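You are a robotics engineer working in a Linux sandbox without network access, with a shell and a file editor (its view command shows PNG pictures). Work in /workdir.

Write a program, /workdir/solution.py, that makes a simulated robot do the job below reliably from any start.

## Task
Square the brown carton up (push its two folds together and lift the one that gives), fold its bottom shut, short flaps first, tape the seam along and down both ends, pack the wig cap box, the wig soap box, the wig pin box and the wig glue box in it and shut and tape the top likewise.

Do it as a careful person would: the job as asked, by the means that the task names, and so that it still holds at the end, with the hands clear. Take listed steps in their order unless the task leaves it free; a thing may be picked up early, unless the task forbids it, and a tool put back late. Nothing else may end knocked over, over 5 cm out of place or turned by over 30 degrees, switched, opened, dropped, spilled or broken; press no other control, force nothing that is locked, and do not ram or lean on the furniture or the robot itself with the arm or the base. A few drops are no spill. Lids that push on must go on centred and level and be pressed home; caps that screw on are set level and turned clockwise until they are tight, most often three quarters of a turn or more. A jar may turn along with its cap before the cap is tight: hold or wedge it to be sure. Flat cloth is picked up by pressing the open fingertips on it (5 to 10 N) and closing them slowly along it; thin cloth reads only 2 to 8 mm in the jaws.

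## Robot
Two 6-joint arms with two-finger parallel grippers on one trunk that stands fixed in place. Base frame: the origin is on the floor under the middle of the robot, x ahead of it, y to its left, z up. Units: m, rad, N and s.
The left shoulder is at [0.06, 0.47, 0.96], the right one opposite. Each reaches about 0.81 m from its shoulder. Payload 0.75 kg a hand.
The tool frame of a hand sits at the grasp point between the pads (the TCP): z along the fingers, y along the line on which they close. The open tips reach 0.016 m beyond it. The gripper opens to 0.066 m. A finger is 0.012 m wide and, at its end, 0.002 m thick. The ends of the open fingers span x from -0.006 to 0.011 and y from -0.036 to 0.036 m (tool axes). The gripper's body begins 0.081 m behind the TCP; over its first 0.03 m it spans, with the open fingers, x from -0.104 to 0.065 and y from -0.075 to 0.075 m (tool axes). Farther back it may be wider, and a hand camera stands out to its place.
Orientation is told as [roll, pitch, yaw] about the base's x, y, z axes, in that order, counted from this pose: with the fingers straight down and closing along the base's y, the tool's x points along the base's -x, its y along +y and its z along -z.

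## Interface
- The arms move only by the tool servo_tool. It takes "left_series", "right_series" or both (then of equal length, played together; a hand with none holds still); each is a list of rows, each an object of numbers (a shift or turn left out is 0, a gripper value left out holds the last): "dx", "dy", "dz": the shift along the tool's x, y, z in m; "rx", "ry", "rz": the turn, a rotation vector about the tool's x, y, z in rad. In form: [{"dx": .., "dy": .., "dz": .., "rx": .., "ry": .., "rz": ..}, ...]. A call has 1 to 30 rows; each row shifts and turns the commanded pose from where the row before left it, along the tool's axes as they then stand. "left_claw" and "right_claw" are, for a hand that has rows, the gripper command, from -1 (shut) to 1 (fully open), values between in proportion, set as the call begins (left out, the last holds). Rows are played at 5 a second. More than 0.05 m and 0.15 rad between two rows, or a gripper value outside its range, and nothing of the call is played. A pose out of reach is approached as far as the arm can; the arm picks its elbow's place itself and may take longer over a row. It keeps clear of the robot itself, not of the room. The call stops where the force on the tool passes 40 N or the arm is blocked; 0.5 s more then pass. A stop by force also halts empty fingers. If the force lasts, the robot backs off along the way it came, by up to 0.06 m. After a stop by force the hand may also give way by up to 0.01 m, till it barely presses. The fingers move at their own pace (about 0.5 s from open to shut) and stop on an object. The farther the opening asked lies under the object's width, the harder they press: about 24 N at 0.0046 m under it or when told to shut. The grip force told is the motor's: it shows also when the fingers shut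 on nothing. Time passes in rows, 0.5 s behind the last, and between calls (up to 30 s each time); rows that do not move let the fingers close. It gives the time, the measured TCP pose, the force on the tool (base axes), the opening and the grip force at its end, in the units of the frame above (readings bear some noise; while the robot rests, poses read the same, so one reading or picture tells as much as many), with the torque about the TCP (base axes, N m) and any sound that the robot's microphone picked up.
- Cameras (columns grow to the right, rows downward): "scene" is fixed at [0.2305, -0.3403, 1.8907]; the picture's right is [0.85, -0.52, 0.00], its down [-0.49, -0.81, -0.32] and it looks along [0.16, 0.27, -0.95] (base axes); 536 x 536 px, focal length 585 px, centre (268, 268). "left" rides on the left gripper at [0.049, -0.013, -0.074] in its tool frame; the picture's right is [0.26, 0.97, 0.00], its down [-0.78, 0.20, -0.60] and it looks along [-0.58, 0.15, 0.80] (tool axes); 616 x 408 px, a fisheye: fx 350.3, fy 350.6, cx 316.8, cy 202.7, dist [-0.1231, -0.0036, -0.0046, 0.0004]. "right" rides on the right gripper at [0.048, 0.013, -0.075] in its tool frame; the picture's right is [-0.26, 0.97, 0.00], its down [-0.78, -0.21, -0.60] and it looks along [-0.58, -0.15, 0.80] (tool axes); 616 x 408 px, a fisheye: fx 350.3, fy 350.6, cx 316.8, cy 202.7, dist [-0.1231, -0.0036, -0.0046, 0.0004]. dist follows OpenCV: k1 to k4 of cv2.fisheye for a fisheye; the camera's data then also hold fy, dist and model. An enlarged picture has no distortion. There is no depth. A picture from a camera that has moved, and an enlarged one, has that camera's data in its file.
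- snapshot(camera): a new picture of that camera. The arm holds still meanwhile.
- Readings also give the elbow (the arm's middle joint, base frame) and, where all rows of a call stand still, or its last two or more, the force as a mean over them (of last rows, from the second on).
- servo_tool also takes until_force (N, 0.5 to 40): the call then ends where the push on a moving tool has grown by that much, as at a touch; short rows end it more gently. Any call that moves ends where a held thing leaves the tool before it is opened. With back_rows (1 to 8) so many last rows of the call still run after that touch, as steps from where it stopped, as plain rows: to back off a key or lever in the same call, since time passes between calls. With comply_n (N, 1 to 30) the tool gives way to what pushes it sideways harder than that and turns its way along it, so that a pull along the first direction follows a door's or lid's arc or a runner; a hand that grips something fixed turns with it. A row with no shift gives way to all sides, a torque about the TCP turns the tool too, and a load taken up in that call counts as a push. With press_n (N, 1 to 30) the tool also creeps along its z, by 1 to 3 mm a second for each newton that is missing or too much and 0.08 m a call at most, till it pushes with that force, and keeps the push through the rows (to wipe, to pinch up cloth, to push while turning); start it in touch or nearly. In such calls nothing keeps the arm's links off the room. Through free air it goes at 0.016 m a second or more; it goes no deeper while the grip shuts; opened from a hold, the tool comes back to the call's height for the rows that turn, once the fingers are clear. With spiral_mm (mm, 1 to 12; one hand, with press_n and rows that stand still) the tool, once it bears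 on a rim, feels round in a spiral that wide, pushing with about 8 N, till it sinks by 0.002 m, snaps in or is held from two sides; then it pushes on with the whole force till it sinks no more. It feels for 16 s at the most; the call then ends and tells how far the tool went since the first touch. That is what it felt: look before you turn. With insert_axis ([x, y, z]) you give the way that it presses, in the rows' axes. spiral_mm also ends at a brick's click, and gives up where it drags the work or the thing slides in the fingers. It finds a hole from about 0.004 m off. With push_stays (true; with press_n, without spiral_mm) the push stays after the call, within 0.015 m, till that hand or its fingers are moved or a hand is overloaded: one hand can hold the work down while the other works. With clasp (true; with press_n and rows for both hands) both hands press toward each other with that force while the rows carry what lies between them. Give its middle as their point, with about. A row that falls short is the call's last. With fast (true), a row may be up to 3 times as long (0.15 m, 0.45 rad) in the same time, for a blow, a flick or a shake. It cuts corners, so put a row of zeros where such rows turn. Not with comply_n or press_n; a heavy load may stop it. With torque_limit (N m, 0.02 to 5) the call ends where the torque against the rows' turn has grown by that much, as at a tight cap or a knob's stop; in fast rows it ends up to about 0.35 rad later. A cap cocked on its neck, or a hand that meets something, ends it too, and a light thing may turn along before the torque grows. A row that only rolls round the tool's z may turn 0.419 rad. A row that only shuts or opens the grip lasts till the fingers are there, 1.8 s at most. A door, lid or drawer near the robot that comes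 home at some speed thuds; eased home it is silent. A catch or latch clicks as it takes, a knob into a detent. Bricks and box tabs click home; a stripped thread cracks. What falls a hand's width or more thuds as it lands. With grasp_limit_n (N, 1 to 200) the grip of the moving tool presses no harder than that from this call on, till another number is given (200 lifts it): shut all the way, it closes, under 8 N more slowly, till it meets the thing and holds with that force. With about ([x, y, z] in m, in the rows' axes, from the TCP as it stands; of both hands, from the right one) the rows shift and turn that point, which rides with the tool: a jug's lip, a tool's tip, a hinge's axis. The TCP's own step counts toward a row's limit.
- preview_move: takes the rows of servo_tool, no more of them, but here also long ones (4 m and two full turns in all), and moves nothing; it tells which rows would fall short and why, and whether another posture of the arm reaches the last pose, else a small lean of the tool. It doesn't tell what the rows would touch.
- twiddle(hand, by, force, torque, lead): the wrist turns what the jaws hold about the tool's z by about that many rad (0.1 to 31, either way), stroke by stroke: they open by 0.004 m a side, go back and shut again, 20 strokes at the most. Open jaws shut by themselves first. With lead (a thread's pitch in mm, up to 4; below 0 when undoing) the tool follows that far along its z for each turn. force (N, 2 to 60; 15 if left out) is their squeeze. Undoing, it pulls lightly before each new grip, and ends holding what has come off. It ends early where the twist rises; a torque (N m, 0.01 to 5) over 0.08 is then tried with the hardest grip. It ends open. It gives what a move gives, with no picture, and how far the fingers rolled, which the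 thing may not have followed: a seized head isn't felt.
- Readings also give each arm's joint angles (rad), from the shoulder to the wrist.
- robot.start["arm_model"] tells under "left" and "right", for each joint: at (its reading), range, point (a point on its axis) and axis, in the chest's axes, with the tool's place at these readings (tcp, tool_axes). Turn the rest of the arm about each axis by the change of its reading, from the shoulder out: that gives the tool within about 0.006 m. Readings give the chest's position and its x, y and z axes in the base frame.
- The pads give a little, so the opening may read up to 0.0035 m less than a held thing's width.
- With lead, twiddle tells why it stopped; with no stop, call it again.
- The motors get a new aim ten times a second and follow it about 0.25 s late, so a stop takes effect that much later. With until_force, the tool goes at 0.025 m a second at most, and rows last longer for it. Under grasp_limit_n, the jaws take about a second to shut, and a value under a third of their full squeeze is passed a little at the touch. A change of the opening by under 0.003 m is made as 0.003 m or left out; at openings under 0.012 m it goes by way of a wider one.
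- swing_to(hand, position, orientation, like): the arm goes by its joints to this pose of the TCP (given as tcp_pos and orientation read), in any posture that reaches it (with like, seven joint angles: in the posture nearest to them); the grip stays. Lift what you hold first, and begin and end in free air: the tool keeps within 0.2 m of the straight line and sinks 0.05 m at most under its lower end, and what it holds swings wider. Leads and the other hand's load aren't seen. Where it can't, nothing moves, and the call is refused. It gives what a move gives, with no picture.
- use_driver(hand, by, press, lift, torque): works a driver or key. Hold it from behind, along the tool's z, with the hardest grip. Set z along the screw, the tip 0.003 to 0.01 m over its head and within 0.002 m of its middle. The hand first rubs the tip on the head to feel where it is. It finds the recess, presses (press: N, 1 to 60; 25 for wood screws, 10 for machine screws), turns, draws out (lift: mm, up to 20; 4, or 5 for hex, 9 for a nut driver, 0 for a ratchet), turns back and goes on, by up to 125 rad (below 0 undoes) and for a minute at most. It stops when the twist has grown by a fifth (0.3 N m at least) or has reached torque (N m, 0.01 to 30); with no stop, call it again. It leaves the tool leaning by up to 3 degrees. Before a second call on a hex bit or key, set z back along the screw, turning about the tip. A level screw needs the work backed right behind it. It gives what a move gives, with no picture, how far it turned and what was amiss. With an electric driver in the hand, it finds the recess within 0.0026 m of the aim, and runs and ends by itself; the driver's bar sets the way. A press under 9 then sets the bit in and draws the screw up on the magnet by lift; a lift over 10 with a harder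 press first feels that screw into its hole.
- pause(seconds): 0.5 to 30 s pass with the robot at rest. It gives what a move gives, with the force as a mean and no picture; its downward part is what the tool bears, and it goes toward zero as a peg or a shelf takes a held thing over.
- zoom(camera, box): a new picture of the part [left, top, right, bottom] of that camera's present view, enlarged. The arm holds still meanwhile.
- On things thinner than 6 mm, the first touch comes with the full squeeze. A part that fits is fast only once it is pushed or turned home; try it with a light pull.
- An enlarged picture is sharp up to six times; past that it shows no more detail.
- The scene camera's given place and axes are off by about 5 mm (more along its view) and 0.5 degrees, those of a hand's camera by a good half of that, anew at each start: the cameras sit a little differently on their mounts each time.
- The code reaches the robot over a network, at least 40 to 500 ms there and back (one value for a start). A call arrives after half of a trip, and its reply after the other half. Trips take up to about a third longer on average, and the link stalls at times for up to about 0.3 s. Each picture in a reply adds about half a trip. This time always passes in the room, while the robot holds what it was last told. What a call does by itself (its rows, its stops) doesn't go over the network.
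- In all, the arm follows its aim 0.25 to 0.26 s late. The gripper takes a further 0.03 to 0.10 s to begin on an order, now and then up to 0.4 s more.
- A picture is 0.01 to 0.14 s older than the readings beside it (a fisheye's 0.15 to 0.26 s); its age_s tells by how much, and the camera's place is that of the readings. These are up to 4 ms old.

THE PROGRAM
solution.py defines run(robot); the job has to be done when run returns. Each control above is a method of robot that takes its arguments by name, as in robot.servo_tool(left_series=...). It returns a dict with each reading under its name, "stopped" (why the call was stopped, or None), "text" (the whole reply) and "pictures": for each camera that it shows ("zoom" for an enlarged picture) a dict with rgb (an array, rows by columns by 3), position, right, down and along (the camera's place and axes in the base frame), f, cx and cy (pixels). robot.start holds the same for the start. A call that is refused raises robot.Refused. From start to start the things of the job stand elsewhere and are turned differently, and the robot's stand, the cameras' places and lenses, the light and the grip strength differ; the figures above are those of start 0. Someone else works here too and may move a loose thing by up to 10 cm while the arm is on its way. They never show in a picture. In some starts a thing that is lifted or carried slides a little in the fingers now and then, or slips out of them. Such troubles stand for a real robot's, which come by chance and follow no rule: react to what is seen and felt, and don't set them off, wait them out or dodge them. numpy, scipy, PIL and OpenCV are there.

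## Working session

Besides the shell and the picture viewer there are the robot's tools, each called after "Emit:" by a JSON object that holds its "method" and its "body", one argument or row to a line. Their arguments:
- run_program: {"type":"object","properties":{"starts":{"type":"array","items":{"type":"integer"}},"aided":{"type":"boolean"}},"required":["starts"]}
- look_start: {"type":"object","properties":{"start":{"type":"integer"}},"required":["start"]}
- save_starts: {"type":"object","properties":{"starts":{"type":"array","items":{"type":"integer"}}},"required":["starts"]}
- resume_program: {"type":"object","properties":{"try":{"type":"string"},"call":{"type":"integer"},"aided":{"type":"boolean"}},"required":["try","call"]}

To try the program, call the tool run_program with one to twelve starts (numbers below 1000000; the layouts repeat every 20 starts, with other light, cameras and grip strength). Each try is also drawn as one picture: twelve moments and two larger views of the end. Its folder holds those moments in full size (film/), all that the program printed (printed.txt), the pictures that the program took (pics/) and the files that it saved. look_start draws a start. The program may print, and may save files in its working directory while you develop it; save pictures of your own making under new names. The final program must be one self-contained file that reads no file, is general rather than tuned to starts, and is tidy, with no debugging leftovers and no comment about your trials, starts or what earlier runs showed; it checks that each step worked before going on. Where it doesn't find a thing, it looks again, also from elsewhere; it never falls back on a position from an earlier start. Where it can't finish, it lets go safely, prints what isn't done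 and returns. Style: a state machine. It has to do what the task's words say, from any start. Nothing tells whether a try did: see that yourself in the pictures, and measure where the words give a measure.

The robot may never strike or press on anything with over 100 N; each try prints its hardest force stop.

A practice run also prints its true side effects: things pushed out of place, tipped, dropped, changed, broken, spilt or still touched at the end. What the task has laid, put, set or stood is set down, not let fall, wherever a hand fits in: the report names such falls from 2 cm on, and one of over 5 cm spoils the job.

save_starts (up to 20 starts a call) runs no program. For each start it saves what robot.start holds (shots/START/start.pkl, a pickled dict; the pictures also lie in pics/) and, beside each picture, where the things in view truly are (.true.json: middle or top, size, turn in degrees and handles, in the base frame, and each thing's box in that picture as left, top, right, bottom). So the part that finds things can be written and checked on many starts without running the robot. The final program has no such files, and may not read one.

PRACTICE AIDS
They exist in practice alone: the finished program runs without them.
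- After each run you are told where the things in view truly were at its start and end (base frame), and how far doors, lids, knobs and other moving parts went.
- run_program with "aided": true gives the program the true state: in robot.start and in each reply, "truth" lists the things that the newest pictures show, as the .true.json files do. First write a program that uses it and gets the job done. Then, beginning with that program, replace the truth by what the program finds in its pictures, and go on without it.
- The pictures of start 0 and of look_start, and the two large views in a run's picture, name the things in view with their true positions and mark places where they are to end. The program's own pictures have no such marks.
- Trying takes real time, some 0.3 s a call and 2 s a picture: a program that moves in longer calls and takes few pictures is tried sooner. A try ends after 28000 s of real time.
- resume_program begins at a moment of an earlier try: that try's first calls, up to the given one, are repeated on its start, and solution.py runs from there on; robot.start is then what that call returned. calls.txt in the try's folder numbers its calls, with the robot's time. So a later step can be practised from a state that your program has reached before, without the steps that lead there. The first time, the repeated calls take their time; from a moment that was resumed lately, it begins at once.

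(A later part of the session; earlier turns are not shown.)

View /tmp/m.png

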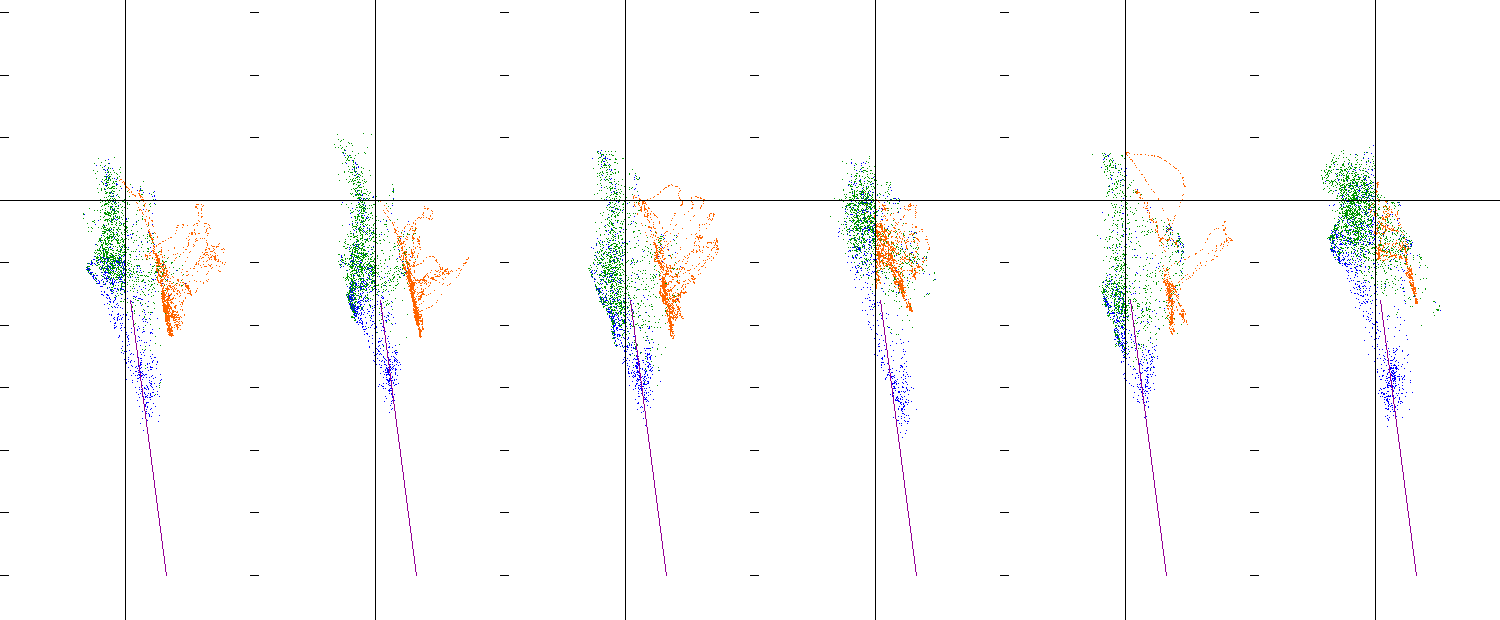

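```bash
cd /workdir; ls; wc -l src/*.py
```

```text
exp
keep
pics
runs
shots
solution.py
src
start0
tools
  138 src/a_base.py
  200 src/b_arms.py
   68 src/c_carton.py
  180 src/d_plan.py
  146 src/e_eyes.py
  132 src/f_edges.py
  115 src/g_colours.py
   86 src/m_hands.py
   75 src/m_survey.py
  130 src/n_square.py
  130 src/p_flaps.py
  190 src/q_tape.py
  177 src/r_pack.py
 1767 total
```

```bash
cd /workdir; cat src/a_base.py src/b_arms.py
```

```text
import numpy as np
import cv2
from scipy.optimize import least_squares
from scipy.spatial.transform import Rotation

X, Y, Z = np.eye(3)
HANDS = ("left", "right")
SIDE = {"left": 1.0, "right": -1.0}
DOWN = np.diag([-1.0, 1.0, -1.0])
SIGNS = np.array([(i, j, k) for i in (-1, 1) for j in (-1, 1) for k in (-1, 1)])
rad = np.radians


# ---------------------------------------------------------------- geometry

def unit(v):
    v = np.asarray(v, float)
    return v / (np.linalg.norm(v, axis=-1, keepdims=True) + 1e-12)


def rot(axis, angle=1.0):
    return cv2.Rodrigues(np.asarray(axis, float) * angle)[0]


def rotvec(R):
    return Rotation.from_matrix(R).as_rotvec()


def pose(p=(0, 0, 0), R=None):
    T = np.eye(4)
    T[:3, 3] = p
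    if R is not None:
        T[:3, :3] = R
    return T


def inv(T):
    return pose(-T[:3, :3].T @ T[:3, 3], T[:3, :3].T)


def apply(T, points):
    return np.asarray(points, float) @ T[:3, :3].T + T[:3, 3]


def shifted(T, d):
    return pose(T[:3, 3] + d, T[:3, :3])


def aim(along, closing):
    """Tool axes with the fingers along one direction, closing as nearly as can be along another."""
    z = unit(along)
    y = unit(closing - z * (z @ closing))
    return np.column_stack([np.cross(y, z), y, z])


def blend(A, B, t):
    turn = rotvec(A[:3, :3].T @ B[:3, :3])
    return pose(A[:3, 3] * (1 - t) + B[:3, 3] * t, A[:3, :3] @ rot(turn, t))


def gap(A, B):
    return np.linalg.norm(A[:3, 3] - B[:3, 3]), np.linalg.norm(rotvec(A[:3, :3].T @ B[:3, :3]))


def wrap(a, period=2 * np.pi):
    return (a + period / 2) % period - period / 2


# ---------------------------------------------------------------- arm kinematics

UPPER, ELBOW_SET, FOREARM, HAND = 0.3, 0.06, 0.3, 0.2
Q_LOW = np.array([-3.05, -1.81, 0.04, -3.05, -1.83, -3.05])
Q_HIGH = np.array([3.05, 1.22, 3.10, 3.05, 2.19, 3.05])
STRETCHED = 0.5


def shoulder(hand):
    return np.array([0.06, 0.47 * SIDE[hand], 0.96])


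def forward(hand, q):
    """Tool pose for six joint angles, all counted as on the right arm."""
    base = rot(Z, q[0])
    fore = base @ rot(Y, q[1] + q[2])
    R = fore @ rot(Z, q[3]) @ rot(Y, q[4]) @ rot(Z, q[5])
    elbow = shoulder(hand) + base @ rot(Y, q[1]) @ [ELBOW_SET, 0, UPPER]
    return pose(elbow + FOREARM * fore[:, 2] + HAND * R[:, 2], R)


def inverse(hand, T, near):
    """Joint angles for a tool pose, in the wrist posture nearest to the given angles."""
    w = T[:3, 3] - HAND * T[:3, 2] - shoulder(hand)
    upper, bend = np.hypot(UPPER, ELBOW_SET), np.arctan2(ELBOW_SET, UPPER)
    elbow = np.arccos(np.clip((w @ w - upper ** 2 - FOREARM ** 2) / (2 * upper * FOREARM), -1, 1))
    lean = np.arctan2(np.hypot(w[0], w[1]), w[2])
    lean -= np.arctan2(FOREARM * np.sin(elbow), upper + FOREARM * np.cos(elbow))
    arm = [np.arctan2(w[1], w[0]), lean - bend, elbow + bend]
    M = (rot(Z, arm[0]) @ rot(Y, arm[1] + arm[2])).T @ T[:3, :3]
    options = []
    for s in (1, -1):
        wrist = [np.arctan2(s * M[1, 2], s * M[0, 2]), s * np.arccos(np.clip(M[2, 2], -1, 1)),
                 np.arctan2(s * M[2, 1], -s * M[2, 0])]
        q = np.array(arm + wrist)
        options.append(near + wrap(q - near))
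    return min(options, key=lambda q: np.abs(q - near).sum())


def follow(hand, q, path):
    """The postures that an arm goes through along a path, beginning with the given one."""
    joints = [q]
    for T in path:
        joints.append(inverse(hand, T, joints[-1]))
    return np.array(joints)


def room(q):
    """How far a posture keeps from the ends of the joints and from a stretched elbow."""
    return min((q - Q_LOW).min(), (Q_HIGH - q).min(), q[2] - STRETCHED)


def read_pose(reply, hand):
    R = Rotation.from_euler("xyz", reply[hand + "_orientation"]).as_matrix() @ DOWN
    return pose(reply[hand + "_tcp_pos"], R)


def read_joints(reply, hand):
    s = -SIDE[hand]
    return np.array(reply[hand + "_joint angles"])[[0, 1, 3, 4, 5, 6]] * [s, 1, 1, s, 1, s]


def rows_for(start, path):
    rows = []
    for T in path:
        step = inv(start) @ T
        values = np.r_[step[:3, 3], rotvec(step[:3, :3])]
        rows.append(dict(zip(("dx", "dy", "dz", "rx", "ry", "rz"), map(float, values))))
        start = T
    return rows


# ---------------------------------------------------------------- motion

STIFFNESS = np.array([140.0, 110.0, 380.0, 60.0, 120.0, 20.0])
JAW = 0.066
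TIP = 0.016
TABLE = 0.74


class Trouble(Exception):
    """A step did not work out."""


def yielding(hand, q, T):
    """How far each joint sags under the arm's weight, and how far its friction holds it back."""
    base, top = rot(Z, q[0]), shoulder(hand)
    out = base[:, 0]
    elbow = top + base @ rot(Y, q[1]) @ [ELBOW_SET, 0, UPPER]
    wrist, palm = T[:3, 3] - HAND * T[:3, 2], T[:3, 3] - 0.1 * T[:3, 2]
    fore = base @ rot(Y, q[1] + q[2])
    droop = np.cross(T[:3, 2], -Z)
    at_shoulder = ((palm - top) + 0.8 * (wrist - top) + 0.9 * (elbow - top)) @ out
    at_elbow = ((palm - elbow) + 0.6 * (wrist - elbow)) @ out
    sag = [0, 1 + 22.5 * at_shoulder, 14 * at_elbow, 6.5 * droop @ fore[:, 2], 4 * droop @ (fore @ rot(Z, q[3]))[:, 1], 0]
    friction = [3, 6.4 + 14.5 * abs(at_shoulder), 4.6 + 7 * abs(at_elbow), 4.5, 4, 3]
    return np.array(sag) / 1000, np.array(friction) / 1000


def torques(hand, q, T, force):
    """The joint torques with which the tool exerts a force."""
    base, top, tip = rot(Z, q[0]), shoulder(hand), T[:3, 3]
    elbow = top + base @ rot(Y, q[1]) @ [ELBOW_SET, 0, UPPER]
    wrist, fore = tip - HAND * T[:3, 2], base @ rot(Y, q[1] + q[2])
    axes = [Z, base[:, 1], base[:, 1], fore[:, 2], (fore @ rot(Z, q[3]))[:, 1], T[:3, 2]]
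    return np.array([a @ np.cross(tip - p, force) for a, p in zip(axes, [top, top, elbow, wrist, wrist, wrist])])


class Arm:
    """What was commanded of one arm and where it is; errors holds its joints' offsets and those of its camera's mount."""

    def __init__(self, hand):
        self.hand = hand
        self.errors = np.zeros(12)
        self.lead = np.zeros(6)
        self.trim = np.zeros(6)
        self.push = np.zeros(3)
        self.sent = self.goal = self.q = None

    def read(self, reply):
        self.motors = inverse(self.hand, read_pose(reply, self.hand), read_joints(reply, self.hand))
        self.joints = self.motors + self.errors[:6]
        self.at = forward(self.hand, self.joints)
        self.width = reply[self.hand + "_grip_width"]
        self.force = np.array(reply[self.hand + "_contact_force"])

    def motors_for(self, q):
        """The angles to ask of the motors so that the joints come to rest at q."""
        return q - self.errors[:6] - yielding(self.hand, q, forward(self.hand, q))[0]

    def command_for(self, T):
        """The pose to ask for so that the arm, held back by its friction, comes to T."""
        q = inverse(self.hand, T, self.q)
        self.friction = yielding(self.hand, q, T)[1]
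        self.lead = np.clip(self.lead + 5.0 * (q - self.q), -self.friction, self.friction)
        self.trim *= np.exp(-np.abs(q - self.q).max() / 0.3)
        self.q, self.goal = q, T
        give = torques(self.hand, q, T, self.push) / STIFFNESS
        return forward(self.hand, self.motors_for(q) + give + self.lead + self.trim)

    def restart(self, sent):
        """Go on from where the arm is, given what it was last commanded."""
        self.sent, self.goal, self.q = sent, self.at, self.joints
        self.lead, self.trim, self.push = np.zeros(6), np.zeros(6), np.zeros(3)

    def yield_to(self, T):
        """Take the pose at which the arm has been stopped for its goal."""
        self.goal, self.q, self.lead = T, inverse(self.hand, T, self.q), np.zeros(6)

    def miss(self):
        return self.at[:3, 3] - self.goal[:3, 3]


class Body:
    """Both arms, moved along paths that are given in the base frame."""

    def __init__(self, robot):
        self.robot = robot
        self.arms = {hand: Arm(hand) for hand in HANDS}
        self.take(robot.start)

    def __getitem__(self, hand):
        return self.arms[hand]

    def take(self, reply):
        self.reply = reply
        for arm in self.arms.values():
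            arm.read(reply)
        return reply

    def correct(self, errors):
        """Reckon with these errors of the arms from now on."""
        for hand, arm in self.arms.items():
            arm.errors = errors[hand]
            arm.read(self.reply)
            arm.restart(arm.sent)

    def swing(self, hand, T, like=None):
        """Go by the joints to a pose; afterwards the commanded pose is known exactly."""
        arm = self[hand]
        q = arm.motors_for(inverse(hand, T, arm.joints if like is None else like))
        sent = forward(hand, q)
        s = -SIDE[hand]
        angles = Rotation.from_matrix(sent[:3, :3] @ DOWN).as_euler("xyz")
        self.take(self.robot.swing_to(hand=hand, position=sent[:3, 3].tolist(), orientation=angles.tolist(),
                                      like=np.insert(q * [s, 1, 1, s, 1, s], 2, 0.0).tolist()))
        arm.restart(sent)

    def play(self, commands, claws, **options):
        """Send commanded poses as rows, with more rows put in where a step is too long for one."""
        legs = {hand: list(zip([self[hand].sent] + path, path)) for hand, path in commands.items()}
        parts = [int(max(max(d / 0.045, a / 0.14) for d, a in (gap(*leg) for leg in step))) + 1 for step in zip(*legs.values())]
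        commands = {hand: [blend(A, B, (k + 1) / n) for (A, B), n in zip(legs[hand], parts) for k in range(n)] for hand in legs}
        count = sum(parts)
        for first in range(0, count, 30):
            call = dict(options)
            for hand, path in commands.items():
                arm, part = self[hand], path[first:first + 30]
                call[hand + "_series"] = rows_for(arm.sent, part)
                arm.sent = part[-1]
                if hand in claws:
                    call[hand + "_claw"] = float(np.clip(2 * claws[hand] / JAW - 1, -1, 1))
            if self.take(self.robot.servo_tool(**call))["stopped"]:
                for hand in commands:
                    arm = self[hand]
                    arm.restart(forward(hand, arm.motors_for(arm.joints)))
                raise Trouble("the move was stopped: %s" % self.reply["stopped"])

    def move(self, speed=0.12, claws=None, push=None, rows=1, **paths):
        """Run hands through equally many poses, in step with each other.

        push gives the force that a hand is to exert: one for the end of its path, or one for each pose.
        """
        paths = {h: [self[h].goal] + (p if isinstance(p, list) else [p]) for h, p in paths.items()}
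        legs = len(next(iter(paths.values()))) - 1
        cost = [max(max(d / (0.2 * speed), a / min(0.1, speed)) for d, a in (gap(p[i], p[i + 1]) for p in paths.values()))
                for i in range(legs)]
        marks = np.r_[0, np.cumsum(np.array(cost) + 1e-6)]
        for slower in (1, 2, 4):
            shares = np.linspace(0, 1, slower * max(int(np.ceil(marks[-1])), rows) + 1)[1:]
            places = np.interp(shares * marks[-1], marks, np.arange(legs + 1))
            steps = np.minimum(places.astype(int), legs - 1)
            tracks = {h: [blend(p[i], p[i + 1], at - i) for i, at in zip(steps, places)] for h, p in paths.items()}
            joints = np.array([follow(hand, self[hand].q, track) for hand, track in tracks.items()])
            jump = np.abs(np.diff(joints, axis=1)).max()
            if jump < 0.3:
                break
        if jump > 0.45 or min(room(q) for q in joints[:, 1:].reshape(-1, 6)) < 0:
            raise Trouble("an arm can't go through its path")
        commands = {}
        for hand, track in tracks.items():
            arm = self[hand]
            forces = np.vstack([arm.push, (push or {}).get(hand, arm.push)])
            commands[hand] = []
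            for at, T in zip(places if len(forces) > 2 else shares, track):
                arm.push = np.array([np.interp(at, np.arange(len(forces)), f) for f in forces.T])
                commands[hand].append(arm.command_for(T))
        self.play(commands, claws or {})

    def settle(self, *hands, within=0.0015, tries=3):
        """Work off what the free hands still lack of their goals."""
        for _ in range(tries):
            commands = {}
            for hand in hands:
                arm = self[hand]
                if np.linalg.norm(arm.miss()) > within:
                    lack = arm.q - arm.joints
                    turned = (lack * arm.lead < 0) & (np.abs(lack) > 0.002)
                    arm.trim += np.clip(lack, -0.03, 0.03) * np.where(turned, 0.5, 1.0)
                    arm.lead = np.where(turned, np.sign(lack) * arm.friction * 0.8, arm.lead)
                    commands[hand] = [arm.command_for(arm.goal)] * 2
            if not commands:
                return
            self.play(commands, {})

    def grip(self, rows=4, limit=None, **widths):
        options = {} if limit is None else {"grasp_limit_n": limit}
        self.play({hand: [self[hand].sent] * rows for hand in widths}, widths, **options)

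    def touch(self, hand, way, most, first=0.004, step=0.004, lag=0.0035):
        """Creep on until the hand stays behind its goal; returns the pose at which it bears."""
        arm = self[hand]
        start, slack, gone = arm.goal, arm.miss() @ way, first
        while gone < most + step:
            self.move(0.03, **{hand: shifted(start, way * gone)})
            if arm.miss() @ way < min(slack, 0.0) - lag:
                reached = (arm.at[:3, 3] - start[:3, 3]) @ way
                return shifted(start, way * reached)
            gone += step
        return None
```

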